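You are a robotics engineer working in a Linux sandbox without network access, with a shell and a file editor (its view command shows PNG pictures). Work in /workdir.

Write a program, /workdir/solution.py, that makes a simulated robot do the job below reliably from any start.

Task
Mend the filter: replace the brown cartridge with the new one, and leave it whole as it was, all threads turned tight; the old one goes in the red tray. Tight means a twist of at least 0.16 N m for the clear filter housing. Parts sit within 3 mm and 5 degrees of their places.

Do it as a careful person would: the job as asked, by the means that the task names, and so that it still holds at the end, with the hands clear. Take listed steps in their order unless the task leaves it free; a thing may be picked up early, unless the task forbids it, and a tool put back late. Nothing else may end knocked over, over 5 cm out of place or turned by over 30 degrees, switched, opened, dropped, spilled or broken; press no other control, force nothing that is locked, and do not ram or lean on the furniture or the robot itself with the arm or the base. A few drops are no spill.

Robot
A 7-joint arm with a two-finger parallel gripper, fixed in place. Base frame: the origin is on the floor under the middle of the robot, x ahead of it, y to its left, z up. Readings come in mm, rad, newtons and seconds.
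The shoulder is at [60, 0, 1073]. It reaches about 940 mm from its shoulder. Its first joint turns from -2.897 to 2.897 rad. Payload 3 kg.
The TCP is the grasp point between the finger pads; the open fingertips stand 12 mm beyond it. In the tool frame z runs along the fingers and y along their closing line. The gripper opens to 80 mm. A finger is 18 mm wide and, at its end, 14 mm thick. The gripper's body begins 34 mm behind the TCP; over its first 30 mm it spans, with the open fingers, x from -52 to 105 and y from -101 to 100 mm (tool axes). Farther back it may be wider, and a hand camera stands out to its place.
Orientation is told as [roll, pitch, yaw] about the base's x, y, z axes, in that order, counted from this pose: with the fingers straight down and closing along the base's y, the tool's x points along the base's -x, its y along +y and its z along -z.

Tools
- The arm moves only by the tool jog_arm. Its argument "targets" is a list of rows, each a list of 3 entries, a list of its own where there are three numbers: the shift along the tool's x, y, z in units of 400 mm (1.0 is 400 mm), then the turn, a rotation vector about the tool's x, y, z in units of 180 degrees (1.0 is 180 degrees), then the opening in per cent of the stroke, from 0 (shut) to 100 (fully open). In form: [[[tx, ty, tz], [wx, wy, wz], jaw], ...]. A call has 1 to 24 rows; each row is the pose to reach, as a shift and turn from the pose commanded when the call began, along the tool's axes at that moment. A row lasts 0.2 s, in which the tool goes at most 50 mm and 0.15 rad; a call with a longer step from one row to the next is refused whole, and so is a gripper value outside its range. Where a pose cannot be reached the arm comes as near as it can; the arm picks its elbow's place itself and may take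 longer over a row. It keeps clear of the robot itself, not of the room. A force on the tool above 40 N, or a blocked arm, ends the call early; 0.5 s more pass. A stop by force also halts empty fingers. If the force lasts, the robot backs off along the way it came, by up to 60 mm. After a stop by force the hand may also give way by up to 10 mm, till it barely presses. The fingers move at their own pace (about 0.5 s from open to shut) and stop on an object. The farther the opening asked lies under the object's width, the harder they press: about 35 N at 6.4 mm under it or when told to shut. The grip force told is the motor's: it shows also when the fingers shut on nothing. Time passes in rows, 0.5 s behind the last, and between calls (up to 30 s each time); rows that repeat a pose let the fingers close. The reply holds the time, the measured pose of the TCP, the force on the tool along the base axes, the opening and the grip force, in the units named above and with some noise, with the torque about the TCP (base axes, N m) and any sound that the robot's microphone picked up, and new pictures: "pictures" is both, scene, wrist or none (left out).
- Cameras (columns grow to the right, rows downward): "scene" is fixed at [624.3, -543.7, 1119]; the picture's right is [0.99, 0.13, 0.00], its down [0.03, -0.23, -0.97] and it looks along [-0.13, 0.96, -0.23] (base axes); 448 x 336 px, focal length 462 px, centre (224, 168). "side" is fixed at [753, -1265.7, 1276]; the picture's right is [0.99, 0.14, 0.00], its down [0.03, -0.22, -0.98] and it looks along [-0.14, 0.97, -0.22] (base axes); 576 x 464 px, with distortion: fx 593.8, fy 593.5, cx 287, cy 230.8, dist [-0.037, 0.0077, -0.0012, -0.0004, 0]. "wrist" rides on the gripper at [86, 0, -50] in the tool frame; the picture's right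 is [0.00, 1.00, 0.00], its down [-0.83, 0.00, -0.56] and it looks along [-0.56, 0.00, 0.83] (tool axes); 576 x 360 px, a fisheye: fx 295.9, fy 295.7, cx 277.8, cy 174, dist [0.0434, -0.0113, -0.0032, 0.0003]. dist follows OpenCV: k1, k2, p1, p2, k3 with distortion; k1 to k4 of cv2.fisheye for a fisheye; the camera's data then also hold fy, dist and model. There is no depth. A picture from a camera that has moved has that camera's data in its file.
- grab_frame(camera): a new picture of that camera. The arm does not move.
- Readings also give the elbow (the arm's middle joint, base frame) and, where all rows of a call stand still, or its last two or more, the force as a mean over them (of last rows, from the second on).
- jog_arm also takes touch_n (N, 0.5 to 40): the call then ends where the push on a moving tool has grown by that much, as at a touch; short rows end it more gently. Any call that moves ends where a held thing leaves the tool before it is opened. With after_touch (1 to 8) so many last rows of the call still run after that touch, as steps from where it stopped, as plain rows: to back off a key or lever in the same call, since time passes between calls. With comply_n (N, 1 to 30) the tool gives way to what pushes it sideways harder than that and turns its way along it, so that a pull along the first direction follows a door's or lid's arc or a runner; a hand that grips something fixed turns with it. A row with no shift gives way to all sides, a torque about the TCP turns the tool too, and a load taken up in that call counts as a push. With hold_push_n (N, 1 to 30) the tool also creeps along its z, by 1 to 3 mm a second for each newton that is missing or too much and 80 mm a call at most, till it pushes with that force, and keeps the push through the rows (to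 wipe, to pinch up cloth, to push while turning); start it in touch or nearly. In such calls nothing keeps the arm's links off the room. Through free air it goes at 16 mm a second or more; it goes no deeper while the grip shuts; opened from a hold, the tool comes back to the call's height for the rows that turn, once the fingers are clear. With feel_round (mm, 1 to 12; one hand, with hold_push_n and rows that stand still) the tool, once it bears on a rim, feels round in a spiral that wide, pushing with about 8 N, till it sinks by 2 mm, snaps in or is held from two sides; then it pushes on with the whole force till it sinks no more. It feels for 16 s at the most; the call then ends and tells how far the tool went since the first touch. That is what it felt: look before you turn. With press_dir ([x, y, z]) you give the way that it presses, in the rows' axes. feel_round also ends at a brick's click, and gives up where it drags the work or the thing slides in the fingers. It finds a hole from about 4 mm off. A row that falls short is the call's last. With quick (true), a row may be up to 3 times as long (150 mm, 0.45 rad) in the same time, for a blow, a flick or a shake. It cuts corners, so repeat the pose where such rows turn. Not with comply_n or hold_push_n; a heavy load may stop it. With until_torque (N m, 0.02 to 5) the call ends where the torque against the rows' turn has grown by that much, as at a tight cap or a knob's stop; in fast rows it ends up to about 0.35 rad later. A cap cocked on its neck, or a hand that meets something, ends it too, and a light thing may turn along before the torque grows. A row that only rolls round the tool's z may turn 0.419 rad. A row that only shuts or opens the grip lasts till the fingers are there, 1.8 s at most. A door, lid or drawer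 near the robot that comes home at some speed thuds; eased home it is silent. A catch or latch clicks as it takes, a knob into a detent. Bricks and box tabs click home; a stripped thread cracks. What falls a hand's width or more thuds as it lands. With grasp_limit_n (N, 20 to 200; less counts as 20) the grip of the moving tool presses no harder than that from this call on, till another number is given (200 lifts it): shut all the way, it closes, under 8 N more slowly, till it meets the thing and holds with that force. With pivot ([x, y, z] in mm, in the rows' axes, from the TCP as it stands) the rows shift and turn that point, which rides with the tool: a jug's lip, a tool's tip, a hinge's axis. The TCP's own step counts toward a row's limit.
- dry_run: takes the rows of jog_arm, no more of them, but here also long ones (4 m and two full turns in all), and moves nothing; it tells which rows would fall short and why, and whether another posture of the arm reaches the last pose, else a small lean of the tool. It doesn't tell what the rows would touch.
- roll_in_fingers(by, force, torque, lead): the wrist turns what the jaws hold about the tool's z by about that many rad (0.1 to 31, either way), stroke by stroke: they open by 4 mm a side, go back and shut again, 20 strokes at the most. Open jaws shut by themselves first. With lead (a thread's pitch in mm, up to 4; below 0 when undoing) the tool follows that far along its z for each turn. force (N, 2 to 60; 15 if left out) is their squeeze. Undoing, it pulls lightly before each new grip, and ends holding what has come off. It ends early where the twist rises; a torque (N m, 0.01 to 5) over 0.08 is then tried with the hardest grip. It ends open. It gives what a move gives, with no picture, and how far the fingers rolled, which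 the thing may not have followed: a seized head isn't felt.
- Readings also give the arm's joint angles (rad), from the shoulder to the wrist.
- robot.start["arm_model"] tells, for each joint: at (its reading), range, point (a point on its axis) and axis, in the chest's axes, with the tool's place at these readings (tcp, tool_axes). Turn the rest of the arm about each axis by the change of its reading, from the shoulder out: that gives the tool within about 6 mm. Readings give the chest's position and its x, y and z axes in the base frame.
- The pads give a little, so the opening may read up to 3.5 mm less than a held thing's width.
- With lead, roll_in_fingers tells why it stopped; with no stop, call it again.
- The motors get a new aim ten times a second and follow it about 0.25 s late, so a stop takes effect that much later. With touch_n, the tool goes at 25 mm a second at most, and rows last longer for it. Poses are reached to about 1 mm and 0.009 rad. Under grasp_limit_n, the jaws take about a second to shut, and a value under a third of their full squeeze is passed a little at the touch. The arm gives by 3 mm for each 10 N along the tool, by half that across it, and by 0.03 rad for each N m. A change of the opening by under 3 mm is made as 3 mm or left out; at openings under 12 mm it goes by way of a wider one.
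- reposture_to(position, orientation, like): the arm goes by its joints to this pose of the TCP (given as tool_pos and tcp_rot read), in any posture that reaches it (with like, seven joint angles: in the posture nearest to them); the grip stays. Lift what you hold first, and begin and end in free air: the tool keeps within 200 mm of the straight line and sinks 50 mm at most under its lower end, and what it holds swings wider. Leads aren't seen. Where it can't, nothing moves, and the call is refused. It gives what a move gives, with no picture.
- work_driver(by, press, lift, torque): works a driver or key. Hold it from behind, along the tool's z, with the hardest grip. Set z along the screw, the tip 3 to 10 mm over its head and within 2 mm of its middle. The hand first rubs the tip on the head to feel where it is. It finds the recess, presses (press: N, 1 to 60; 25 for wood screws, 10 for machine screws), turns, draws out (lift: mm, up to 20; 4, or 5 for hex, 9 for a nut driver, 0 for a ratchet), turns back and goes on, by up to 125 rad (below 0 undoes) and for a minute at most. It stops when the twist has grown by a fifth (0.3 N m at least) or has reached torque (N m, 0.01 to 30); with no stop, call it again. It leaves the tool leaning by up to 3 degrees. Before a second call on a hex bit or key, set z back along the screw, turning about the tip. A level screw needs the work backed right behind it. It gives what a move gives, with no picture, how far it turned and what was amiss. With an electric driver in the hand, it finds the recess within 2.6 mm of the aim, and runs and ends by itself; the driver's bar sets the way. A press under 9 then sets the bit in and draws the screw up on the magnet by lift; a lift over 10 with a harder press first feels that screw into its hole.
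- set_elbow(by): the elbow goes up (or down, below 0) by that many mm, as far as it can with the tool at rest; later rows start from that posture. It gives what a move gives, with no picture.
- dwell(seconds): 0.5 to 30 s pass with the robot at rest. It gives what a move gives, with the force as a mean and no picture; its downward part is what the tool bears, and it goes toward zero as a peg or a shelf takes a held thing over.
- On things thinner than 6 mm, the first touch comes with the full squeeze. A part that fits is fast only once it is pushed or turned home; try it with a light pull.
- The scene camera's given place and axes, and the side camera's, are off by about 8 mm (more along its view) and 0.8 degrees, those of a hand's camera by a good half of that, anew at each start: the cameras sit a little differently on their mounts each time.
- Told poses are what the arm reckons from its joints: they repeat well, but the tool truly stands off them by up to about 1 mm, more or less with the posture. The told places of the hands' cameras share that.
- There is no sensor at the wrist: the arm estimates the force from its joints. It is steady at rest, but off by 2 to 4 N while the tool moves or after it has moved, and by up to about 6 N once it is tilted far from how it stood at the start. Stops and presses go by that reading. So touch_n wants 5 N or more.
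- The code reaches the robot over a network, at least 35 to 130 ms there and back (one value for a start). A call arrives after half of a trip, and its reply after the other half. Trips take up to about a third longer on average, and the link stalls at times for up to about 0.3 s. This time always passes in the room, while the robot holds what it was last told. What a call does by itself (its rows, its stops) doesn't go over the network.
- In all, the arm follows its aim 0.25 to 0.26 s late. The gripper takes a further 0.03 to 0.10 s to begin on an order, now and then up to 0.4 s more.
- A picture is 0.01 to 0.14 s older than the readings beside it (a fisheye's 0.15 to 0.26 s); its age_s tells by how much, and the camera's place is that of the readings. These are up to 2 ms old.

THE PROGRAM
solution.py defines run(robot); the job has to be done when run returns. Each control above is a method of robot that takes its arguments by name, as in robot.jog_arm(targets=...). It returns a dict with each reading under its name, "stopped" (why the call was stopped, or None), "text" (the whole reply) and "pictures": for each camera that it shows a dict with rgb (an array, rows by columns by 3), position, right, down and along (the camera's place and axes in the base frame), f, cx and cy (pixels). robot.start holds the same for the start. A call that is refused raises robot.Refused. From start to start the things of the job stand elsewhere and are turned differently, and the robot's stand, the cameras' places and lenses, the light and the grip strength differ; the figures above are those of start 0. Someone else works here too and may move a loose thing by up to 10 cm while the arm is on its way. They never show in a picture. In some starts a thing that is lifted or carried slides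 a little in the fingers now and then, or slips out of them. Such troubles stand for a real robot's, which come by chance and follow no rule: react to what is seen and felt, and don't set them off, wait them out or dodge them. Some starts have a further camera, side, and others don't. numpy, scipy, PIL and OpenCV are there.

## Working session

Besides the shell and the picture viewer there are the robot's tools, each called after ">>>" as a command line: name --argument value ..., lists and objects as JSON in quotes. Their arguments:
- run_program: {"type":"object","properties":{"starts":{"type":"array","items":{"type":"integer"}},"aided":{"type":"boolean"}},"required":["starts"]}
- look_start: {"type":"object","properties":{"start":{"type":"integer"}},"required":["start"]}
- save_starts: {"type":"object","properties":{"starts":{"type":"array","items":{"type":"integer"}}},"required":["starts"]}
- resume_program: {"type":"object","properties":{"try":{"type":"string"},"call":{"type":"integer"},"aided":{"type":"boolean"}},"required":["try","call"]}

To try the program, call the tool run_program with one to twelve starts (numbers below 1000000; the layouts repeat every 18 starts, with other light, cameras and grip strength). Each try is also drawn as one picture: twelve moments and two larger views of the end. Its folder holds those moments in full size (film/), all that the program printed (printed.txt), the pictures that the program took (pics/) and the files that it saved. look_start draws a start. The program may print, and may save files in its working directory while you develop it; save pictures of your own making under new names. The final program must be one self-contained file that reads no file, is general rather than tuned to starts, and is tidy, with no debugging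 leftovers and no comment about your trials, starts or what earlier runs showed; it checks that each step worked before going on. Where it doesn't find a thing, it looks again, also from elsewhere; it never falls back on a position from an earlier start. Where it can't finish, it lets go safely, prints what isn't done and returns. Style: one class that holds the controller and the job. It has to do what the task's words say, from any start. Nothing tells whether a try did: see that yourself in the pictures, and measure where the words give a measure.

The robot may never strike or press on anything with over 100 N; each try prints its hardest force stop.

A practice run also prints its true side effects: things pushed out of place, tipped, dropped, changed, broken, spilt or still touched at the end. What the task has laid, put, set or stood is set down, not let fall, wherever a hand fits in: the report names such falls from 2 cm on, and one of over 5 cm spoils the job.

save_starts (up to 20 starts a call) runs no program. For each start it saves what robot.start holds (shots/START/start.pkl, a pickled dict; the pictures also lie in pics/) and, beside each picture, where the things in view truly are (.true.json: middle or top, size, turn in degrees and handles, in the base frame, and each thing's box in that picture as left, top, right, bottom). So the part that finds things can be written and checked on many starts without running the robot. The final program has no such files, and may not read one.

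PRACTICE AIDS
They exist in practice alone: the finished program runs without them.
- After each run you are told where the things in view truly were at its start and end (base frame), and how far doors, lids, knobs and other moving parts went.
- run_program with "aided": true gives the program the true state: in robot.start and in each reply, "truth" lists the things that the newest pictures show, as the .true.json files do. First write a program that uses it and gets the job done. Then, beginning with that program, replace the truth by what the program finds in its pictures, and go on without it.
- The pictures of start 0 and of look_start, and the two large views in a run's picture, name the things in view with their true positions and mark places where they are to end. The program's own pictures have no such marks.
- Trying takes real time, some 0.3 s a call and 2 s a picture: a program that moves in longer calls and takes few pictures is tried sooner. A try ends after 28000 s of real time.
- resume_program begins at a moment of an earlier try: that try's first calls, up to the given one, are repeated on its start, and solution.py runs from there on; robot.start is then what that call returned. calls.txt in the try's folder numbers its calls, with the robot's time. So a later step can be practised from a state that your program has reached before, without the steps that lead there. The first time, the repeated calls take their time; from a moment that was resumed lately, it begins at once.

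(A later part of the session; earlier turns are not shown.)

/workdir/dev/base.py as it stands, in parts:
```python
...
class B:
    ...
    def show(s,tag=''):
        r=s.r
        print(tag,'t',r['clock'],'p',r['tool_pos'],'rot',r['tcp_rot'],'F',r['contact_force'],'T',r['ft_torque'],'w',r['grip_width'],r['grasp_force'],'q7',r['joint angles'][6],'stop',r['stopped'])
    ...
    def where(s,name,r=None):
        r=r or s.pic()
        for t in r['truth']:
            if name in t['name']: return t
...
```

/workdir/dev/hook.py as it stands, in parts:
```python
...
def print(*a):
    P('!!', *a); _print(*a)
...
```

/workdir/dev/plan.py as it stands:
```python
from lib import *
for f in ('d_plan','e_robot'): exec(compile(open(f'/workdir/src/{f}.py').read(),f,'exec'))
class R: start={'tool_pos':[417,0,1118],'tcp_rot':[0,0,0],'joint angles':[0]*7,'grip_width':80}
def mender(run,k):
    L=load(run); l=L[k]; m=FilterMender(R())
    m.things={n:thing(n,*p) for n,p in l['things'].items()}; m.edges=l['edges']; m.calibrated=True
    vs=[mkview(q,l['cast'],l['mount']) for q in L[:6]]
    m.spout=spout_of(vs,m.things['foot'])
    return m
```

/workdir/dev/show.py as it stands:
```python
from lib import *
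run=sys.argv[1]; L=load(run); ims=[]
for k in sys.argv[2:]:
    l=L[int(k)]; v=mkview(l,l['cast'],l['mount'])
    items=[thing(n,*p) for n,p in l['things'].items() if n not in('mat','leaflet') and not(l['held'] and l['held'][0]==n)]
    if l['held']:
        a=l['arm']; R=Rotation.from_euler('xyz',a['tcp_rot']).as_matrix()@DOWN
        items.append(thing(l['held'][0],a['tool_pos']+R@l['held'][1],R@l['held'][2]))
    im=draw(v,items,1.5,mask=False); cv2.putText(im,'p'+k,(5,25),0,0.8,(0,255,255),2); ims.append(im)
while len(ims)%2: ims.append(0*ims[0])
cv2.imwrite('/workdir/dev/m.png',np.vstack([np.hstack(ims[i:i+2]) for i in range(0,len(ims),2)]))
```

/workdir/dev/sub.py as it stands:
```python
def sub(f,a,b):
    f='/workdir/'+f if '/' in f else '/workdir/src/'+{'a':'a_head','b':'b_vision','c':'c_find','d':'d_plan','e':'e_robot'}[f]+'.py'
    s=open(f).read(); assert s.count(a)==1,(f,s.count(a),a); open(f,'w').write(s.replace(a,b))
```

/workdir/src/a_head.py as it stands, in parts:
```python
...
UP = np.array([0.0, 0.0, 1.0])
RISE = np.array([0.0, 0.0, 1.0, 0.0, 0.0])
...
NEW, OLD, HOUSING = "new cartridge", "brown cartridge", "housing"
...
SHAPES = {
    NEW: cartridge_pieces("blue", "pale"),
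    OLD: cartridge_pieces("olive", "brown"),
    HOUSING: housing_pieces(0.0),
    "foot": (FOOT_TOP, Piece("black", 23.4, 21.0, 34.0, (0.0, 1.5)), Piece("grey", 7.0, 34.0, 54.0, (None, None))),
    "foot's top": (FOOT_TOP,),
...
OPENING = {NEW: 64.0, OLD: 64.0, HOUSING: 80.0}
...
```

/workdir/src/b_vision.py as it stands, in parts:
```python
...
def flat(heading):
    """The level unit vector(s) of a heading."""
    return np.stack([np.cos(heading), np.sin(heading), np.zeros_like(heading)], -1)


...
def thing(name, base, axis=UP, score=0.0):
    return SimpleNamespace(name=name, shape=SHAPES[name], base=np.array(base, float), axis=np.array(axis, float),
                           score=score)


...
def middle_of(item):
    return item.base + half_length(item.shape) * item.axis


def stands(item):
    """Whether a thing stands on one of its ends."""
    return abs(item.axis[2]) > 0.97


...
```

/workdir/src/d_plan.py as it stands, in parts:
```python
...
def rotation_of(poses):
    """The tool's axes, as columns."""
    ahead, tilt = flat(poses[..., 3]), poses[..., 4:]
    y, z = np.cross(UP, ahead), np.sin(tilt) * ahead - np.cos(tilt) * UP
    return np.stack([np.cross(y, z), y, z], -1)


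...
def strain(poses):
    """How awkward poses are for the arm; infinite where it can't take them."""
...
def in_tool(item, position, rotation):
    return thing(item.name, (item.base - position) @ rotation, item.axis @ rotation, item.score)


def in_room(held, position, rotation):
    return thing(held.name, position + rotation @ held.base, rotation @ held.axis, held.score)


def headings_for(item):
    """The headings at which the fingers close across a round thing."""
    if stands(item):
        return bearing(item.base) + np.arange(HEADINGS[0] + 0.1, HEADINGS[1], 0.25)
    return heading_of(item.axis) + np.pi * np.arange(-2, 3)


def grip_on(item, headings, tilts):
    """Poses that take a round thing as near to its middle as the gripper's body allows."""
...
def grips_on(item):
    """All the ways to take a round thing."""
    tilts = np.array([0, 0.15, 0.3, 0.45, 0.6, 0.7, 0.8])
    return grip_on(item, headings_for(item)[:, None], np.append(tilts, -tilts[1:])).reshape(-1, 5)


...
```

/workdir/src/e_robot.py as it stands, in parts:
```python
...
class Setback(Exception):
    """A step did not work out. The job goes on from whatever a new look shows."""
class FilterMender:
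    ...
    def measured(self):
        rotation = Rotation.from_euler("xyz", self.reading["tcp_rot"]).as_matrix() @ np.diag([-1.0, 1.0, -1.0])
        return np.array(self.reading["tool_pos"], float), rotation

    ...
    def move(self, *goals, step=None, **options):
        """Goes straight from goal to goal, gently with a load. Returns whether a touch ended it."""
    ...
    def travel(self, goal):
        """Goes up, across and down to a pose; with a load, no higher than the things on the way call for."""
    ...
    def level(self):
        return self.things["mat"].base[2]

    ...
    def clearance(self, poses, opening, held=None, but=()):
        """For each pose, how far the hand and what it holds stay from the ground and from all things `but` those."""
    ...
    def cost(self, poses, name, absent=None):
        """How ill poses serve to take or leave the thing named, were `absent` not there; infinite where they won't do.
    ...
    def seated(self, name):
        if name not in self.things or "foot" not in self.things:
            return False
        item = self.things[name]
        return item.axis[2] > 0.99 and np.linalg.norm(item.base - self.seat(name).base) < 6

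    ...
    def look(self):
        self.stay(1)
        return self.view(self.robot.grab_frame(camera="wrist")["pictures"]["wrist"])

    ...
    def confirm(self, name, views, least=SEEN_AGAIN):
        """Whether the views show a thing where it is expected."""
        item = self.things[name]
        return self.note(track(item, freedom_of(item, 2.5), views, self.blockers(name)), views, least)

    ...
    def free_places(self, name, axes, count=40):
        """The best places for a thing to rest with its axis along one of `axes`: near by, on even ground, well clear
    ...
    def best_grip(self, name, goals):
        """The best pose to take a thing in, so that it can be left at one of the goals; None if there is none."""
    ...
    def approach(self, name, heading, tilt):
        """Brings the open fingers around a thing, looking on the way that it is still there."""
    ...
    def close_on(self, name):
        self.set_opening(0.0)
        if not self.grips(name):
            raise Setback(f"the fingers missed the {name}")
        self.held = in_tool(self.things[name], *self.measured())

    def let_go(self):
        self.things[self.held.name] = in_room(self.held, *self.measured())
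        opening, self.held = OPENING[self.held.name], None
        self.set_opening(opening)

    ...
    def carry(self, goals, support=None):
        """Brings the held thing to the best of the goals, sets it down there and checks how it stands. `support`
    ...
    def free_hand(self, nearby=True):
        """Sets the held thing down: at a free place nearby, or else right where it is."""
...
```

View /workdir/dev/m.png

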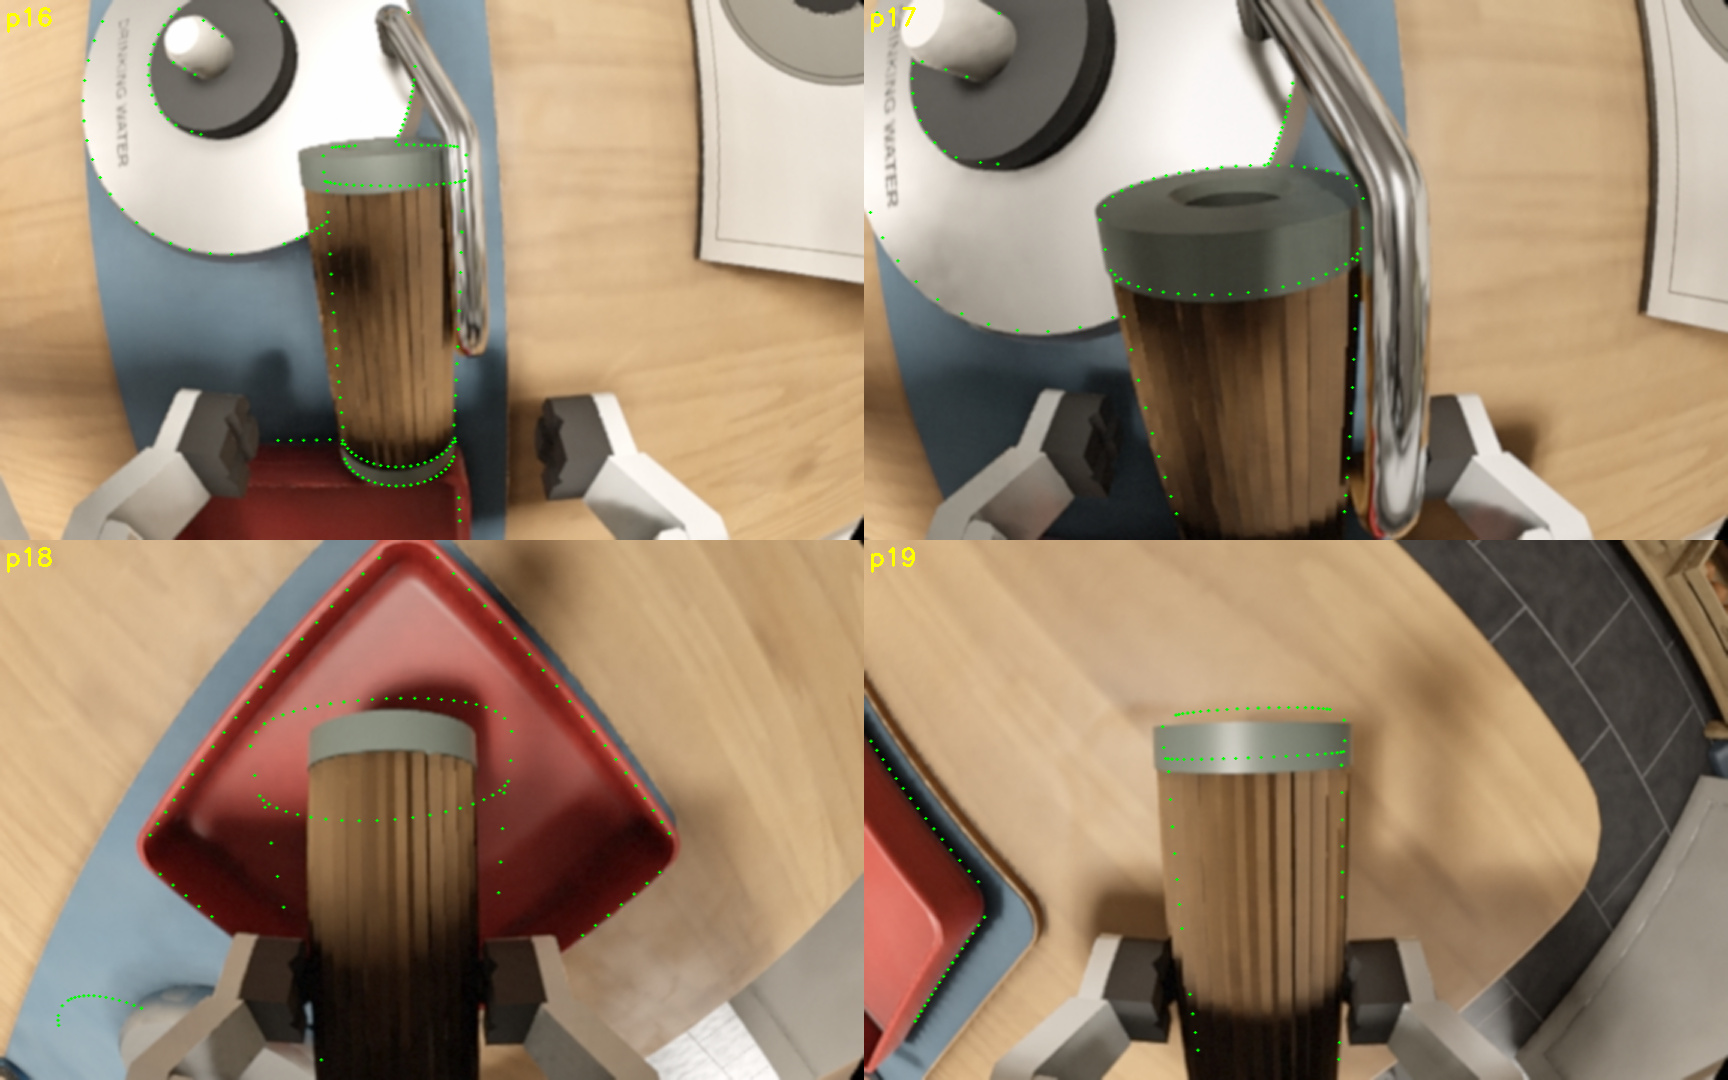

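```bash
cd /workdir && for s in 113 118; do echo "== $s"; grep -v "^  #" runs/025_start$s/trace.txt | grep -v "note True p[0-9]* \(foot\|tray\|brown\)" | cut -c1-190 | sed -n '/DROP/,$p' | head -82; done
```

```text
== 113
!! DROP housing [-117.3     1.94   24.17]
!! Setback: the housing slipped out of the fingers.
> review cpu 14
> locate housing cpu 15
   note True p23 housing [1159.01  389.37  759.96] [0.69 0.73 0.03] 0.52 true [46.0, 437.0, 29.0] tilt 90 yaw 94.0
   note True p23 new cartridge [541.   433.06 823.56] [0. 0. 1.] 0.69 true [541.0, 434.0, 823.0] tilt 0 yaw -103.0
> tell_ends housing cpu 22
   note False p24 housing [1178.7   389.01  766.73] [ 0.71  0.69 -0.14] 0.27 true [46.0, 437.0, 29.0] tilt 90 yaw 94.0
!! Setback: the housing is not where it was.
> review cpu 22
   note False p27 housing [1161.86  383.8   759.97] [0.71 0.7  0.05] 0.48 true [46.0, 437.0, 29.0] tilt 90 yaw 94.0
> locate housing cpu 23
   note True p27 housing [980.66 200.82 799.44] [0. 0. 1.] 0.54 true [46.0, 437.0, 29.0] tilt 90 yaw 94.0
   note True p27 new cartridge [541.13 433.11 823.59] [0. 0. 1.] 0.69 true [541.0, 434.0, 823.0] tilt 0 yaw -103.0
> tell_ends housing cpu 30
   note False p28 housing [990.58 195.37 799.38] [0. 0. 1.] 0.30 true [46.0, 437.0, 29.0] tilt 90 yaw 94.0
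!! Setback: the housing is not where it was.
> review cpu 30
   note False p31 housing [988.06 193.93 799.61] [0. 0. 1.] 0.44 true [46.0, 437.0, 29.0] tilt 90 yaw 94.0
> locate housing cpu 31
   note False p31 housing [435.93 996.97 763.29] [0.73 0.68 0.01] 0.49 true [46.0, 437.0, 29.0] tilt 90 yaw 94.0
   note True p31 new cartridge [541.1  433.45 823.58] [0. 0. 1.] 0.67 true [541.0, 434.0, 823.0] tilt 0 yaw -103.0
> locate housing cpu 38
   note True p34 housing [1022.21  267.64  761.48] [0.72 0.69 0.01] 0.59 true [46.0, 437.0, 29.0] tilt 90 yaw 94.0
> tell_ends housing cpu 44
   note True p35 housing [1050.64  248.41  759.75] [0.71 0.69 0.17] 0.41 true [46.0, 437.0, 29.0] tilt 90 yaw 94.0
   ends housing [1050.64  248.41  759.75] [-0.71 -0.69 -0.17] 0.00 true [46.0, 437.0, 29.0] tilt 90 yaw 94.0
> fit_part housing cpu 45
> stand_up housing cpu 45
!! Setback: the housing lies where the hand can't take it.
> review cpu 45
   note False p38 housing [1047.84  250.33  759.56] [-0.82 -0.57 -0.1 ] 0.31 true [46.0, 437.0, 29.0] tilt 90 yaw 94.0
> locate housing cpu 45
   note False p38 housing [1161.48  383.27  758.32] [0.68 0.73 0.07] 0.51 true [46.0, 437.0, 29.0] tilt 90 yaw 94.0
   note True p38 new cartridge [541.02 433.32 823.51] [0. 0. 1.] 0.73 true [541.0, 434.0, 823.0] tilt 0 yaw -103.0
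> locate housing cpu 53
   note True p41 housing [926.98 149.2  765.42] [ 0.7   0.69 -0.18] 0.63 true [46.0, 437.0, 29.0] tilt 90 yaw 94.0
> tell_ends housing cpu 59
   note True p42 housing [933.   134.12 752.62] [ 0.69  0.7  -0.18] 0.56 true [46.0, 437.0, 29.0] tilt 90 yaw 94.0
   ends housing [933.   134.12 752.62] [-0.69 -0.7   0.18] 0.00 true [46.0, 437.0, 29.0] tilt 90 yaw 94.0
> fit_part housing cpu 59
> stand_up housing cpu 59
> approach housing 0.8 0.45 cpu 60
   note True p43 housing [937.33 129.35 752.86] [-0.66 -0.73  0.18] 0.55 true [46.0, 437.0, 29.0] tilt 90 yaw 94.0
   note True p44 housing [937.39 128.16 752.91] [-0.69 -0.71  0.15] 0.72 true [46.0, 437.0, 29.0] tilt 90 yaw 94.0
!! Setback: the fingers missed the housing.
> review cpu 60
   note False p47 housing [937.07 124.65 753.16] [-0.74 -0.67  0.11] 0.38 true [46.0, 437.0, 29.0] tilt 90 yaw 94.0
> locate housing cpu 60
   note True p47 housing [982.38 200.23 799.61] [0. 0. 1.] 0.55 true [46.0, 437.0, 29.0] tilt 90 yaw 94.0
   note True p47 new cartridge [541.25 433.36 823.52] [0. 0. 1.] 0.73 true [541.0, 434.0, 823.0] tilt 0 yaw -103.0
> tell_ends housing cpu 67
   note False p48 housing [990.05 194.33 800.29] [0. 0. 1.] 0.29 true [46.0, 437.0, 29.0] tilt 90 yaw 94.0
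!! Setback: the housing is not where it was.
> review cpu 67
   note False p51 housing [986.31 192.56 799.67] [0. 0. 1.] 0.43 true [46.0, 437.0, 29.0] tilt 90 yaw 94.0
> locate housing cpu 68
   note False p51 housing [996.12 220.21 760.74] [ 0.74  0.67 -0.07] 0.43 true [46.0, 437.0, 29.0] tilt 90 yaw 94.0
   note True p51 new cartridge [541.03 433.37 823.48] [0. 0. 1.] 0.70 true [541.0, 434.0, 823.0] tilt 0 yaw -103.0
> locate housing cpu 75
   note True p54 housing [1017.55  262.13  762.82] [ 0.77  0.64 -0.02] 0.59 true [46.0, 437.0, 29.0] tilt 90 yaw 94.0
> tell_ends housing cpu 82
   note False p55 housing [1049.37  247.56  764.95] [0.71 0.7  0.09] 0.34 true [46.0, 437.0, 29.0] tilt 90 yaw 94.0
!! Setback: the housing is not where it was.
!! Not done: screw the housing on tight.
== 118
!! DROP housing [-38.88  72.    96.34]
!! Setback: the housing slipped out of the fingers.
> review cpu 14
> locate housing cpu 15
   note True p11 housing [368.71 654.56 767.91] [-0.65  0.76 -0.04] 0.75 true [368.0, 652.0, 767.0] tilt 90 yaw 42.0
   note False p11 new cartridge [290.31 580.59 790.97] [0. 0. 1.] 0.52 true [289.0, 579.0, 789.0] tilt 0 yaw -26.0
> locate new cartridge cpu 21
   note True p11 new cartridge [289.   582.91 790.88] [0. 0. 1.] 0.53 true [289.0, 579.0, 789.0] tilt 0 yaw -26.0
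> tell_ends housing cpu 26
   note True p12 housing [369.63 650.74 770.25] [-0.65  0.76 -0.04] 0.88 true [368.0, 652.0, 767.0] tilt 90 yaw 42.0
   ends housing [369.63 650.74 770.25] [ 0.65 -0.76  0.04] 0.00 true [368.0, 652.0, 767.0] tilt 90 yaw 42.0
> tell_ends new cartridge cpu 26
   note True p13 new cartridge [290.01 580.61 790.76] [0. 0. 1.] 0.57 true [289.0, 579.0, 789.0] tilt 0 yaw -26.0
   ends new cartridge [290.01 580.61 790.76] [0. 0. 1.] 0.57 true [289.0, 579.0, 789.0] tilt 0 yaw -26.0
> bin_old cpu 26
> approach brown cartridge 0.89 0.0 cpu 26
> carry tray cpu 26
   held p16 brown cartridge [-0.16 -0.03 83.13] [ 0.  0. -1.] -> [-0.16 -0.03 83.13] [ 0.  0. -1.] [615.26 368.77 847.47] true [616.0, 369.0, 846.0] tilt 1 yaw -48.0
   lowered -0.1
> fit_part new cartridge cpu 27
> approach new cartridge 1.19 0.0 cpu 27
   note True p18 new cartridge [289.51 581.92 790.65] [0. 0. 1.] 0.75 true [289.0, 579.0, 789.0] tilt 0 yaw -26.0
   note True p19 new cartridge [290.1  582.67 790.73] [0. 0. 1.] 0.85 true [289.0, 579.0, 789.0] tilt 0 yaw -26.0
> carry foot cpu 27
   held p20 new cartridge [-0.29  0.26 83.07] [ 0. -0. -1.] -> [-0.29  0.26 83.07] [ 0. -0. -1.] [472.26 507.42 870.23] true [471.0, 504.0, 869.0] tilt 0 yaw -30.0
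   lowered -0.6
   note True p21 new cartridge [471.45 508.21 825.36] [0. 0. 1.] 0.78 true [471.0, 506.0, 823.0] tilt 0 yaw -30.0
> fit_part housing cpu 27
> stand_up housing cpu 27
> approach housing 2.28 -0.15 cpu 28
   note True p22 housing [372.65 649.12 770.63] [ 0.66 -0.75  0.02] 0.83 true [368.0, 652.0, 767.0] tilt 90 yaw 42.0
   note False p23 housing [374.56 648.18 767.7 ] [ 0.68 -0.73  0.06] 0.36 true [368.0, 652.0, 767.0] tilt 90 yaw 42.0
!! Setback: the housing is not where it was.
> review cpu 28
   note True p26 housing [369.42 654.91 765.83] [ 0.67 -0.74 -0.02] 0.63 true [368.0, 652.0, 767.0] tilt 90 yaw 42.0
   note True p26 new cartridge [471.24 508.11 825.36] [0. 0. 1.] 0.55 true [471.0, 506.0, 823.0] tilt 0 yaw -30.0
> fit_part housing cpu 29
> stand_up housing cpu 29
> approach housing 2.3 0.0 cpu 30
   note True p27 housing [367.76 653.63 764.93] [ 0.66 -0.75 -0.02] 0.89 true [368.0, 652.0, 767.0] tilt 90 yaw 42.0
   note True p28 housing [367.44 658.36 764.56] [ 0.63 -0.77  0.02] 0.72 true [368.0, 652.0, 767.0] tilt 90 yaw 42.0
> carry cpu 30
   held p29 housing [-79.36  -3.34   4.14] [ 1.    0.05 -0.02] -> [-79.36  -3.34   4.14] [ 1.    0.05 -0.02] [344.92 643.86 794.63] true [342.0, 642.0, 797.0] tilt 89 yaw -66.0
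   lowered -3.9
   note True p30 housing [343.97 640.47 768.09] [-0.91 -0.41 -0.01] 0.85 true [344.0, 639.0, 767.0] tilt 90 yaw -66.0
> fit_part housing cpu 30
> stand_up housing cpu 30
> approach housing 3.56 -0.8 cpu 30
   note True p31 housing [340.2  638.77 769.71] [-0.91 -0.41 -0.01] 0.88 true [344.0, 639.0, 767.0] tilt 90 yaw -66.0
   note True p32 housing [336.61 637.16 763.41] [-0.91 -0.4   0.11] 0.69 true [344.0, 639.0, 767.0] tilt 90 yaw -66.0
!! Setback: the housing is not where it was.
> review cpu 31
   note True p35 housing [343.14 641.36 765.66] [-0.92 -0.39 -0.04] 0.62 true [344.0, 639.0, 767.0] tilt 90 yaw -66.0
   note True p35 new cartridge [471.39 508.14 825.34] [0. 0. 1.] 0.55 true [471.0, 506.0, 823.0] tilt 0 yaw -30.0
> fit_part housing cpu 32
> stand_up housing cpu 32
> approach housing 3.55 -0.8 cpu 32
   note True p36 housing [340.97 638.3  766.88] [-0.91 -0.42 -0.06] 0.90 true [344.0, 639.0, 767.0] tilt 90 yaw -66.0
   note True p37 housing [340.13 640.47 765.98] [-0.92 -0.38 -0.06] 0.56 true [344.0, 639.0, 767.0] tilt 90 yaw -66.0
> carry cpu 32
   held p38 housing [91.65  1.64 86.25] [-0.74 -0.02 -0.67] -> [91.65  1.64 86.25] [-0.74 -0.02 -0.67] [346.79 668.44 835.45] true [348.0, 667.0, 831.0] tilt 176 yaw -119.0
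   lowered 5.1
   note True p39 housing [344.43 671.87 809.13] [0. 0. 1.] 0.73 true [344.0, 669.0, 807.0] tilt 180 yaw -119.0
> fit_part housing cpu 33
> approach housing 1.17 0.0 cpu 33
   note True p40 housing [344.89 672.52 809.18] [0. 0. 1.] 0.88 true [344.0, 669.0, 807.0] tilt 180 yaw -119.0
   note True p41 housing [344.98 673.68 809.08] [0. 0. 1.] 0.91 true [344.0, 669.0, 807.0] tilt 180 yaw -119.0
> carry foot cpu 33
   held p42 housing [ -0.61   0.48 125.42] [ 0. -0. -1.] -> [ -0.61   0.48 125.42] [ 0. -0. -1.] [472.41 508.25 971.98] true [472.0, 504.0, 971.0] tilt 180 yaw -106.0
   lowered 106.3
   lowered 105.5
!! Setback: the housing does not go down into its place.
> free_hand cpu 34
> carry cpu 34
   held p43 housing [ -0.61   0.48 125.42] [ 0. -0. -1.] -> [ -0.61   0.48 125.42] [ 0. -0. -1.] [319.04 640.87 835.58] true [319.0, 637.0, 835.0] tilt 179 yaw -105.0
   lowered -0.1
   note True p44 housing [320.84 642.76 808.98] [0. 0. 1.] 0.86 true [320.0, 639.0, 807.0] tilt 180 yaw -105.0
> review cpu 34
   note True p47 housing [319.69 642.86 809.  ] [0. 0. 1.] 0.79 true [320.0, 639.0, 807.0] tilt 180 yaw -105.0
   note True p47 new cartridge [471.98 508.39 825.25] [0. 0. 1.] 0.55 true [471.0, 506.0, 823.0] tilt 0 yaw -30.0
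> fit_part housing cpu 35
> approach housing 1.19 0.0 cpu 35
```

```bash
cd /workdir && head -60 runs/025_start118/trace.txt | cut -c1-190; grep -v "^  #" runs/025_start118/trace.txt | grep -v "note True p[0-9]* \(foot\|tray\|brown\)" | cut -c1-190 | tail -62; cd dev; python3 show.py 025_start118 12 13 22 23
```

```text
!! FAULT ('housing off', 27)
> get_bearings cpu 1
  #1 t5.3 n16  [449.1, 426.7, 1095.1] [-0.002, 0.075, 1.281] F [-0.2, 1.1, 1.6] Tz 0.0 w 80.0 q7 -0.42  
  #2 t6.1 n1  [449.0, 426.7, 1095.1] [-0.002, 0.073, 1.281] F [-0.2, 1.1, 1.5] Tz 0.0 w 80.0 q7 -0.42  
  #3 pic 0
  #4 t8.6 n9  [359.7, 500.4, 1094.9] [0.004, 0.07, 0.789] F [0.4, 2.0, -0.5] Tz 0.01 w 80.0 q7 0.24  
  #5 t9.4 n1  [360.0, 500.1, 1094.8] [0.004, 0.07, 0.791] F [0.3, 2.1, -0.5] Tz 0.01 w 80.0 q7 0.24  
  #6 pic 1
  #7 t11.9 n9  [287.5, 588.8, 1095.3] [0.0, 0.073, 0.283] F [1.0, 1.4, 2.4] Tz -0.09 w 80.0 q7 0.92  
  #8 t12.7 n1  [287.5, 588.8, 1095.4] [0.0, 0.073, 0.283] F [0.9, 1.5, 2.3] Tz -0.1 w 80.0 q7 0.92  
  #9 pic 2
> locate leaflet cpu 3
   note True p2 leaflet [607.2  782.37 858.94] [ 0.72 -0.69  0.  ] 0.95 
  #10 t18.9 n14  [470.4, 509.6, 960.5] [0.001, 0.0, -0.506] F [-0.1, 0.9, 2.0] Tz 0.08 w 80.0 q7 1.38  
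  #11 t19.7 n1  [470.3, 509.6, 960.5] [0.002, 0.0, -0.504] F [-0.1, 0.9, 2.0] Tz 0.07 w 80.0 q7 1.38  
  #12 pic 3
  #13 t24.8 n22  [470.6, 509.7, 959.1] [-0.005, 0.002, 1.915] F [-0.8, 0.8, 0.9] Tz 0.01 w 80.0 q7 -0.91  
  #14 t28.4 n15  [470.7, 509.4, 959.6] [0.004, 0.004, -2.592] F [-0.5, -0.2, 1.0] Tz -0.04 w 80.0 q7 -2.59  
  #15 t29.2 n1  [470.6, 509.6, 959.8] [0.004, 0.004, -2.593] F [-0.5, -0.2, 0.9] Tz -0.04 w 80.0 q7 -2.59  
  #16 pic 4
  #17 t34.1 n21  [470.5, 510.0, 959.6] [0.002, -0.007, 1.593] F [0.2, -0.1, 1.8] Tz 0.07 w 80.0 q7 -0.62  
  #18 t34.9 n1  [470.5, 510.0, 959.6] [0.002, -0.005, 1.594] F [0.2, -0.2, 1.8] Tz 0.07 w 80.0 q7 -0.62  
  #19 pic 5
  #20 t36.4 n2  [471.1, 506.9, 933.8] [0.004, 0.002, 1.595] F [0.2, 1.6, 1.5] Tz -0.08 w 80.0 q7 -0.61  
  #21 t38.0 n3  [471.2, 506.8, 933.9] [0.003, 0.002, 1.593] F [0.2, 1.7, 1.4] Tz -0.08 w 19.8 q7 -0.61  
  #22 t40.8 n22 {'touch_n': 6} [471.2, 507.1, 912.5] [0.003, 0.002, 1.593] F [-1.7, 1.2, 2.9] Tz 0.1 w 19.8 q7 -0.62 stopped in row 11: the force on the tool changed by as much  
  #23 t41.8 n2  [470.9, 507.9, 933.3] [-0.003, -0.002, 1.594] F [-0.8, 1.0, 0.2] Tz -0.09 w 19.8 q7 -0.62  
  #24 t43.4 n3  [470.9, 507.9, 933.3] [-0.003, -0.002, 1.594] F [-0.8, 1.1, 0.2] Tz -0.09 w 80.0 q7 -0.62  
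   top 900.5 seen 896.6165164244223
> locate leaflet cpu 6
   note True p5 leaflet [606.04 780.47 863.97] [ 0.73 -0.69  0.  ] 0.99 true [601.0, 777.0, 863.0] tilt 0 yaw -43.0
> locate tray cpu 7
   note True p5 tray [615.31 369.39 769.61] [0.7  0.71 0.  ] 0.98 true [615.0, 368.0, 753.0] tilt 0 yaw -45.0
> locate new cartridge cpu 8
   note True p5 new cartridge [288.84 580.2  790.74] [0. 0. 1.] 0.57 true [288.0, 578.0, 789.0] tilt 0 yaw -26.0
   mount [ 0.03  3.76 -0.98] [ 0.27 -0.29 -0.27] foot [470.97 507.51 739.5 ] true [470.0, 506.0, 830.0] tilt 0 yaw -45.0
> tell_ends new cartridge cpu 13
  #25 t54.3 n14  [275.0, 546.1, 998.2] [-0.004, -0.178, 1.199] F [-0.6, 0.8, 0.1] Tz 0.09 w 80.0 q7 0.04  
  #26 t55.0 n1  [275.1, 546.0, 998.1] [-0.002, -0.178, 1.199] F [-0.6, 0.8, 0.1] Tz 0.08 w 80.0 q7 0.04  
  #27 pic 6
   note True p6 new cartridge [289.51 580.5  790.97] [0. 0. 1.] 0.59 true [288.0, 578.0, 789.0] tilt 0 yaw -26.0
   ends new cartridge [289.51 580.5  790.97] [0. 0. 1.] 0.59 true [288.0, 578.0, 789.0] tilt 0 yaw -26.0
> take_housing_off cpu 13
> approach housing -0.11 0.0 cpu 14
  #28 t59.8 n16  [470.9, 507.3, 942.4] [-0.003, -0.002, -0.111] F [-0.5, 1.3, 0.1] Tz 0.01 w 80.0 q7 1.02  
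  #29 t60.6 n1  [470.9, 507.3, 942.4] [-0.002, -0.002, -0.11] F [-0.5, 1.3, 0.2] Tz 0.01 w 80.0 q7 1.02  
  #30 pic 7
   note True p7 housing [471.02 507.55 831.06] [0. 0. 1.] 0.85 true [470.0, 506.0, 830.0] tilt 0 yaw -45.0
  #31 t61.7 n2  [470.9, 507.5, 927.4] [-0.002, -0.002, -0.11] F [0.0, 0.2, 1.7] Tz 0.0 w 80.0 q7 1.02  
  #32 t64.1 n9 {'touch_n': 9} [470.6, 507.5, 887.3] [0.004, 0.003, -0.11] F [-0.4, 0.2, 1.4] Tz 0.16 w 80.0 q7 1.00  
  #33 t64.9 n1  [470.6, 507.6, 887.4] [0.004, 0.003, -0.11] F [-0.4, 0.2, 1.4] Tz 0.15 w 80.0 q7 1.00  
  #34 pic 8
   note True p8 housing [470.87 507.36 830.94] [0. 0. 1.] 0.90 true [470.0, 506.0, 830.0] tilt 0 yaw -45.0
  #35 t66.0 n2 {'touch_n': 9} [470.6, 507.6, 887.4] [0.004, 0.003, -0.11] F [-0.5, 0.1, 1.4] Tz 0.16 w 80.0 q7 1.00  
  #36 t67.0 n2  [470.8, 507.5, 887.5] [-0.002, -0.002, -0.11] F [0.9, 0.9, 0.9] Tz 0.09 w 80.0 q7 1.00  
  #37 t68.4 n3  [470.5, 506.3, 887.4] [-0.002, -0.002, -0.112] F [-1.1, -2.9, 0.9] Tz 0.04 w 57.6 q7 1.00  
  #38 t69.9 n12 {'touch_n': 7} [470.5, 506.3, 887.4] [-0.002, -0.002, -0.112] F [0.2, -0.3, -0.1] Tz 0.02 w 57.6 q7 1.00 stopped in row 5: the force on the tool changed by as much a 
  #39 t73.5 n15  [470.2, 506.1, 889.3] [-0.002, -0.002, -2.4] F [-4.5, -3.7, 0.3] Tz -0.04 w 57.6 q7 -2.66  
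  #40 t74.8 n12 {'touch_n': 7} [470.3, 506.1, 889.3] [-0.002, 0.0, -2.4] F [-3.5, -1.9, 0.0] Tz 0.01 w 57.6 q7 -2.66 stopped in row 4: the force on the tool changed by as much a 
  #41 t76.6 n3  [470.2, 506.0, 889.3] [-0.002, 0.0, -2.4] F [0.3, 2.2, 0.5] Tz -0.01 w 79.6 q7 -2.66  
   lowered 106.6
   lowered 105.7
!! Setback: the housing does not go down into its place.
> free_hand cpu 36
> carry cpu 36
   held p51 housing [ -0.33  -0.22 126.2 ] [ 0.  0. -1.] -> [ -0.33  -0.22 126.2 ] [ 0.  0. -1.] [320.83 640.33 834.21] true [317.0, 639.0, 834.0] tilt 180 yaw -146.0
   lowered -1.4
   note True p52 housing [318.41 642.29 808.82] [0. 0. 1.] 0.88 true [316.0, 640.0, 807.0] tilt 180 yaw -146.0
> review cpu 37
   note True p55 housing [316.14 643.82 808.8 ] [0. 0. 1.] 0.78 true [316.0, 640.0, 807.0] tilt 180 yaw -146.0
   note True p55 new cartridge [471.8  508.5  825.17] [0. 0. 1.] 0.60 true [471.0, 506.0, 823.0] tilt 0 yaw -30.0
> fit_part housing cpu 38
> approach housing 3.19 0.0 cpu 38
   note True p56 housing [315.07 642.18 808.57] [0. 0. 1.] 0.87 true [316.0, 640.0, 807.0] tilt 180 yaw -146.0
   note True p57 housing [314.46 642.02 808.62] [0. 0. 1.] 0.92 true [316.0, 640.0, 807.0] tilt 180 yaw -146.0
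> carry foot cpu 38
   held p58 housing [ -0.85  -0.06 125.67] [ 0. -0. -1.] -> [ -0.85  -0.06 125.67] [ 0. -0. -1.] [472.57 507.45 971.22] true [471.0, 507.0, 970.0] tilt 179 yaw 68.0
   lowered 106.2
   lowered 106.6
!! Setback: the housing does not go down into its place.
> free_hand cpu 38
> review cpu 38
> locate housing cpu 38
   note True p61 housing [486.21 328.47 762.13] [-0.06  1.    0.08] 0.87 true [484.0, 328.0, 763.0] tilt 87 yaw -3.0
   note True p61 new cartridge [472.27 508.26 825.1 ] [0. 0. 1.] 0.52 true [471.0, 506.0, 823.0] tilt 0 yaw -29.0
> tell_ends housing cpu 46
   note True p62 housing [485.53 334.37 758.15] [-0.05  0.99  0.14] 0.87 true [484.0, 328.0, 763.0] tilt 87 yaw -3.0
   ends housing [485.53 334.37 758.15] [-0.05  0.99  0.14] 0.87 true [484.0, 328.0, 763.0] tilt 87 yaw -3.0
> fit_part housing cpu 46
> stand_up housing cpu 46
> approach housing 1.62 0.0 cpu 47
   note True p63 housing [485.2  333.92 757.78] [-0.07  0.99  0.14] 0.77 true [484.0, 328.0, 763.0] tilt 87 yaw -3.0
   note True p64 housing [484.34 339.81 758.05] [-0.05  0.99  0.11] 0.41 true [484.0, 328.0, 763.0] tilt 87 yaw -3.0
> carry cpu 47
   held p65 housing [127.5   -0.16  16.17] [-0.99  0.   -0.11] -> [127.5   -0.16  16.17] [-0.99  0.   -0.11] [345.9  641.26 794.5 ] true [356.0, 647.0, 801.0] tilt 93 yaw 126.0
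   lowered -4.9
   note True p66 housing [348.3  658.67 763.89] [-0.84 -0.54  0.07] 0.70 true [350.0, 658.0, 767.0] tilt 90 yaw 122.0
> fit_part housing cpu 48
> stand_up housing cpu 48
> approach housing 3.71 -0.8 cpu 48
   note True p67 housing [349.35 657.45 764.75] [-0.85 -0.52  0.07] 0.91 true [350.0, 658.0, 767.0] tilt 90 yaw 122.0
   note True p68 housing [350.38 658.78 760.96] [-0.84 -0.52  0.14] 0.65 true [350.0, 658.0, 767.0] tilt 90 yaw 122.0
> carry cpu 48
   held p69 housing [ 71.94   2.42 104.25] [-0.59 -0.02 -0.81] -> [ 71.94   2.42 104.25] [-0.59 -0.02 -0.81] [347.13 668.44 834.77] true [352.0, 664.0, 835.0] tilt 8 yaw 15.0
   lowered 0.9
   note True p70 housing [360.6  656.85 808.95] [0. 0. 1.] 0.73 true [359.0, 656.0, 807.0] tilt 0 yaw 13.0
> fit_part housing cpu 49
> approach housing 1.14 0.0 cpu 49
   note True p71 housing [359.51 658.19 809.05] [0. 0. 1.] 0.90 true [359.0, 656.0, 807.0] tilt 0 yaw 13.0
   note True p72 housing [359.26 658.63 808.96] [0. 0. 1.] 0.93 true [359.0, 656.0, 807.0] tilt 0 yaw 13.0
> carry foot cpu 49
   held p73 housing [ -0.94  -0.07 125.84] [ 0.01  0.   -1.  ] -> [ -0.94  -0.07 125.84] [ 0.01  0.   -1.  ] [471.44 507.7  971.26] true [471.0, 506.0, 970.0] tilt 0 yaw -2.0
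   lowered 1.4
   note True p74 housing [472.29 509.08 838.77] [0. 0. 1.] 0.78 true [471.0, 506.0, 839.0] tilt 0 yaw -2.0
> screw_housing_on cpu 50
> approach housing 3.89 0.0 cpu 50
   note True p75 housing [471.51 507.85 838.96] [0. 0. 1.] 0.75 true [471.0, 506.0, 839.0] tilt 0 yaw -2.0
   note True p76 housing [471.35 507.85 838.98] [0. 0. 1.] 0.88 true [471.0, 506.0, 839.0] tilt 0 yaw -2.0
   top 900.3 seen 899.3163486265912
> review cpu 50
   note True p79 housing [472.95 510.12 829.72] [-0. -0.  1.] 0.78 true [472.0, 508.0, 830.0] tilt 0 yaw 1.0
!! The filter is mended.
```

View /workdir/dev/m.png

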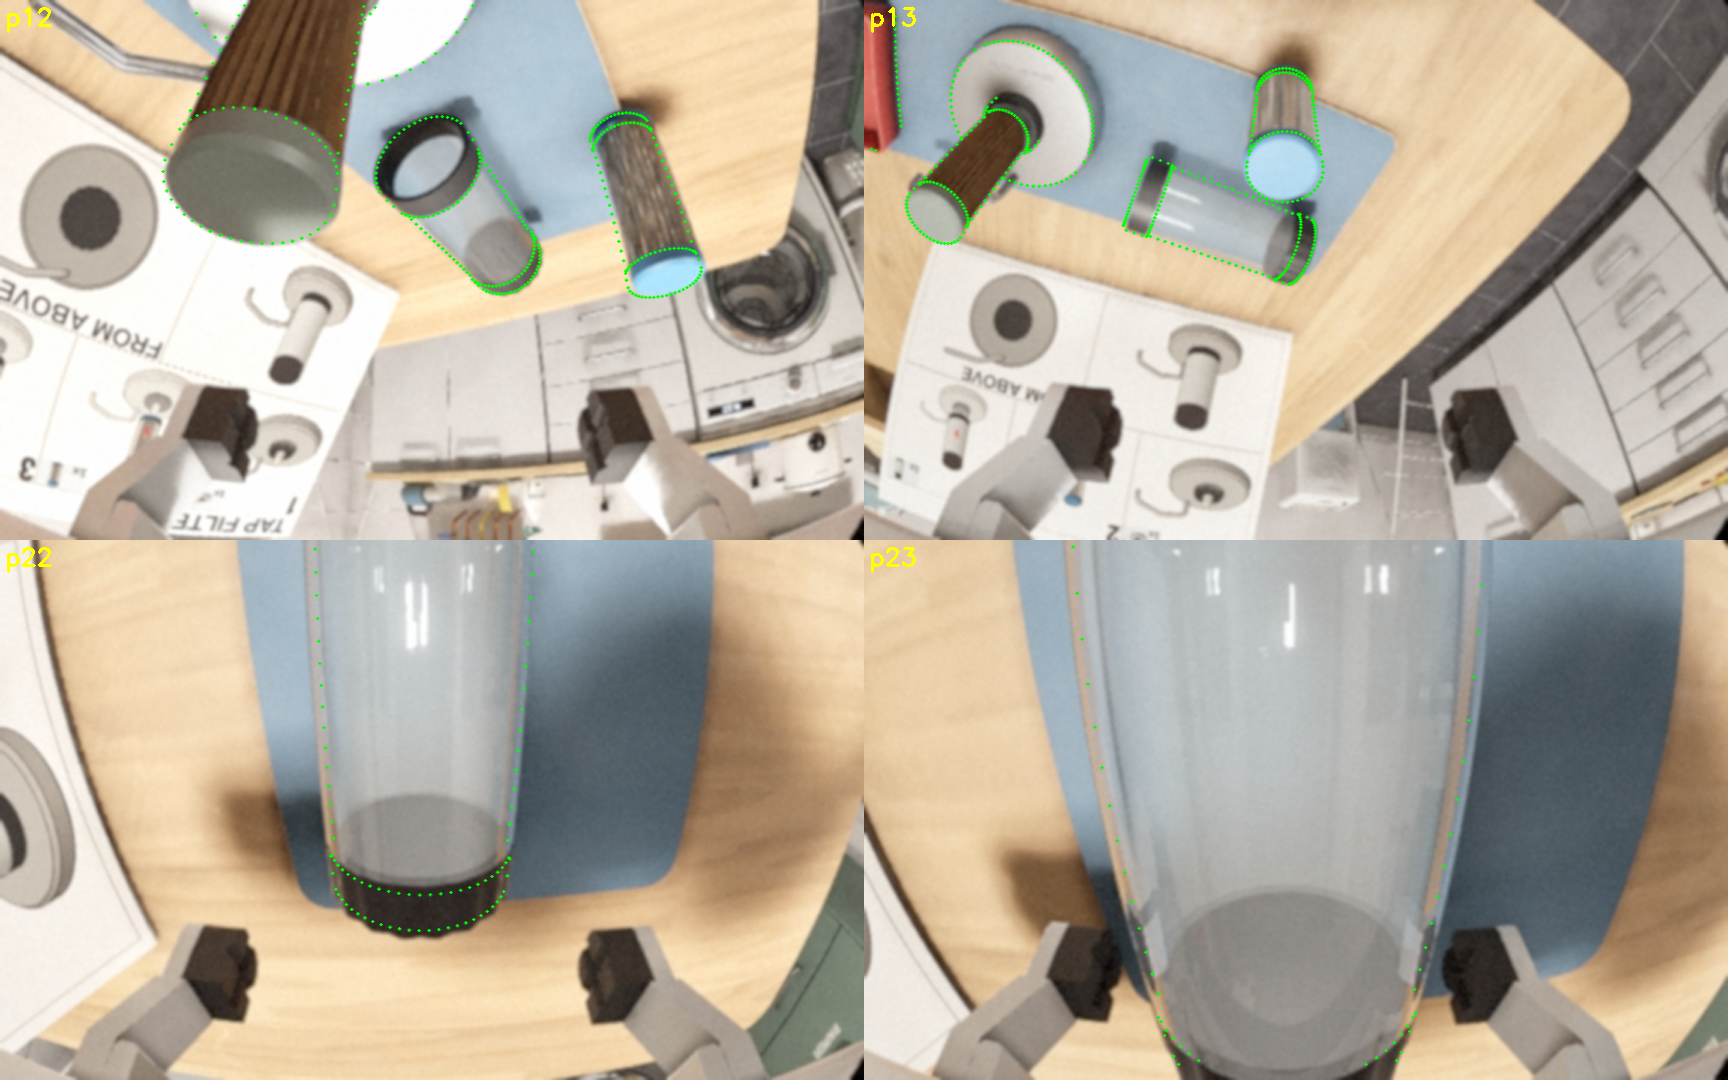

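```bash
cd /workdir && grep -h -o "w [0-9.]* q7" runs/02[345]_*/trace.txt | awk '{print int($2*2)/2}' | sort -n | uniq -c | awk '$2>30 && $2<63' | tr '\n' ';'; cd dev && python3 - <<'E'
from sub import sub
sub('d','''def grip_on(item, headings, tilts):
    """Poses that take a round thing as near to its middle as the gripper's body allows."""
''','''def grip_on(item, headings, tilts, by_end=False):
    """Poses that take a round thing by an end, or else as near to its middle as the gripper's body allows."""
''')
sub('d','''    depth = np.where(abs(slant) > 0.6, np.minimum''','''    depth = np.where(by_end | (abs(slant) > 0.6), np.minimum''')
sub('d','''    """All the ways to take a round thing."""
    tilts = np.array([0, 0.15, 0.3, 0.45, 0.6, 0.7, 0.8])
    return grip_on(item, headings_for(item)[:, None], np.append(tilts, -tilts[1:])).reshape(-1, 5)
''','''    """All the ways to take a round thing."""
    tilts = np.array([0, 0.15, 0.3, 0.45, 0.6, 0.7, 0.8])
    tilts, headings = np.append(tilts, -tilts[1:]), headings_for(item)[:, None]
    return np.unique([grip_on(item, headings, tilts, by_end) for by_end in (False, True)], axis=0).reshape(-1, 5)
''')
sub('d','''    """Boxes (low corner, high corner) that hold the half of the hand with y above 0, in the tool's axes."""
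    pad = opening / 2
    return np.array([[[-9, pad, -11], [9, pad + 16, 12]], [[-10, pad, -34], [10, pad + 36, -11]],''','''    """Boxes (low corner, high corner) that hold the half of the hand with y above 0, in the tool's axes, and the room
    that its finger needs to close."""
    pad = opening / 2
    return np.array([[[-9, pad - 12, -11], [9, pad + 16, 12]], [[-10, pad - 12, -34], [10, pad + 36, -11]],''')
sub('e','''            points.append(self.things["foot"].base + self.spout + 3 * UP)''','''            points += [self.things["foot"].base + self.spout + height * UP for height in (3, -15, -33)]''')
sub('e','''        return abs(self.reading["grip_width"] - 2 * SHAPES[name][0].radius + 1) < 5''','''        return -7 < self.reading["grip_width"] - 2 * SHAPES[name][0].radius < 2''')
sub('e','''        costs, best, tried = self.cost(grips, name), (np.inf, None), set()
        for row in np.argsort(costs):
            held = in_tool(item, grips[row, :3], rotation_of(grips[row]))
            way = tuple(held.axis.round(1))
''','''        levers = np.linalg.norm((grips[:, :3] - middle_of(item))[:, :2], axis=1)
        costs, best, tried = self.cost(grips, name) + levers / 80, (np.inf, None), set()
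        for row in np.argsort(costs):
            held = in_tool(item, grips[row, :3], rotation_of(grips[row]))
            way = (*held.axis.round(1), levers[row] > 25)
''')
sub('e','''    def approach(self, name, heading, tilt):
        """Brings the open fingers around a thing, looking on the way that it is still there."""
        self.opening = OPENING[name]
        item = self.things[name]
        self.travel(grip_on(item, heading, tilt) + 55 * RISE)
        for _ in range(2):
            if not self.confirm(name, [self.look()]) or np.linalg.norm(self.things[name].base - item.base) > 12:
                raise Setback(f"the {name} is not where it was")
            grip = grip_on(self.things[name], heading, tilt)
''','''    def approach(self, name, planned):
        """Brings the open fingers around a thing, looking on the way that it is still there. The planned grip follows
        what the looks show."""
        self.opening, before = OPENING[name], self.things[name]
        height = (planned[:3] - before.base) @ before.axis
        self.travel(planned + 55 * RISE)
        for _ in range(2 if stands(before) else 1):
            if not self.confirm(name, [self.look()]) or np.linalg.norm(self.things[name].base - before.base) > 12:
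                raise Setback(f"the {name} is not where it was")
            now = self.things[name]
            grip = planned + (*(now.base - before.base + height * (now.axis - before.axis)), 0, 0)
''')
sub('e','''        self.approach(name, *grip[3:])
        self.close_on(name)
        self.carry''','''        self.approach(name, grip)
        self.close_on(name)
        self.carry''')
sub('e','''            self.approach(HOUSING, *grip[3:])''','''            self.approach(HOUSING, grip)''')
sub('e','''self.move(pose - 10 * RISE, step=1.5, touch_n=6)''','''self.move(pose - 24 * RISE, step=1.5, touch_n=6)''')
sub('e','''    def free_hand(self, nearby=True):
        """Sets the held thing down: at a free place nearby, or else right where it is."""
        name = self.held.name
        self.things[name] = in_room(self.held, *self.measured())
        if nearby and not (name == HOUSING and self.seated(name)):
            self.carry(self.free_places(name, [UP, -UP, *flat(self.pose()[3] + np.array([0, np.pi]))], 100))
        else:
            pose = self.pose()
            self.move(pose - (pose[2] - self.level()) * RISE, step=3, touch_n=6)
            self.let_go()
            del self.things[name]
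''','''    def free_hand(self):
        """Sets the held thing down: at a free place nearby, or else right where it is. It is then looked for anew."""
        name = self.held.name
        self.things[name] = in_room(self.held, *self.measured())
        if not (name == HOUSING and self.seated(name)):
            with suppress(Setback, self.robot.Refused):
                self.carry(self.free_places(name, [UP, -UP, *flat(self.pose()[3] + np.array([0, np.pi]))], 100))
        if self.held:
            pose = self.pose()
            self.move(pose - (pose[2] - self.level()) * RISE, step=3, touch_n=6)
            self.let_go()
        self.things.pop(name, None)
''')
sub('e','''self.free_hand(self.setbacks < 3)''','''self.free_hand()''')
sub('e','''self.free_hand(nearby=False)''','''self.free_hand()''')
sub('a','''from collections import namedtuple
''','''from collections import namedtuple
from contextlib import suppress
''')
E
python3 - <<'E'
from plan import *
for run,k,n in (('025_start17',31,NEW),('025_start111',30,HOUSING),('025_start110',17,OLD)):
    m=mender(run,k); item=m.things[n]; print(run,item.base,item.axis, 'leaflet',m.things['leaflet'].base)
    grips=grips_on(item); st=np.maximum(strain(grips),strain(grips+80*RISE)); ok=np.isfinite(st)
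    g=m.clearance(grips[ok],OPENING[n],but=[n])
    for a,b,c in zip(grips[ok],st[ok],g):
        if n!=OLD or c>3: print('  ',a,round(b,2),round(c,1))
    print(m.best_grip(n,m.free_places(n,[UP])))
E
```

```text
     14 37;     14 37.5;    119 38;    398 38.5;     47 39;      1 43.5;    153 56.5;    730 57;    951 57.5;    553 58;      7 58.5;025_start17 [600.15 643.75 749.26] [ 0.75  0.67 -0.01] leaflet [824.17 776.37 862.61]
   [615.05 657.09 751.99   0.73   0.6 ] 1.93 -76.8
   [615.05 657.09 751.99   0.73   0.7 ] 1.71 -97.7
   [615.05 657.09 751.99   0.73   0.8 ] 1.67 -117.7
   [615.05 657.09 751.99   3.87  -0.6 ] 2.08 -17.0
   [615.05 657.09 751.99   3.87  -0.7 ] 1.86 -29.4
   [615.05 657.09 751.99   3.87  -0.8 ] 1.82 -41.6
   [615.05 657.09 751.99   0.73   0.7 ] 1.71 -97.7
   [615.05 657.09 751.99   0.73   0.8 ] 1.67 -117.7
   [615.05 657.09 751.99   3.87  -0.7 ] 1.86 -29.4
   [615.05 657.09 751.99   3.87  -0.8 ] 1.82 -41.6
None
025_start111 [581.55 748.38 760.29] [ 0.74 -0.67 -0.03] leaflet [841.32 692.6  863.  ]
None
025_start110 [702.59 409.23 758.19] [-0.67  0.7   0.23] leaflet [695.24 763.03 862.2 ]
   [689.13 423.31 765.71  -0.81  -0.3 ] 1.23 6.5
   [689.13 423.31 765.71  -0.81  -0.45] 2.07 6.3
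None
```

```bash
cd /workdir && ls runs/025_start110/film | head -20; python3 - <<'E'
import cv2,glob,numpy as np
fs=sorted(glob.glob('runs/025_start110/film/*'))
ims=[]
for k,box in ((2,None),(4,None),(7,None),(8,None)):
    im=cv2.imread(fs[k]); h,w=im.shape[:2]; print(im.shape)
    ims.append(cv2.resize(im[:int(h*.8),int(w*.15):int(w*.75)],(800,800),interpolation=cv2.INTER_CUBIC))
cv2.imwrite('dev/m.png',np.vstack([np.hstack(ims[:2]),np.hstack(ims[2:])]))
E
```

```text
00_0s.png
01_25s.png
02_59s.png
03_74s.png
04_96s.png
05_123s.png
06_158s.png
07_208s.png
08_264s.png
09_315s.png
10_400s.png
11_493s.png
(400, 640, 3)
(400, 640, 3)
(400, 640, 3)
(400, 640, 3)
```

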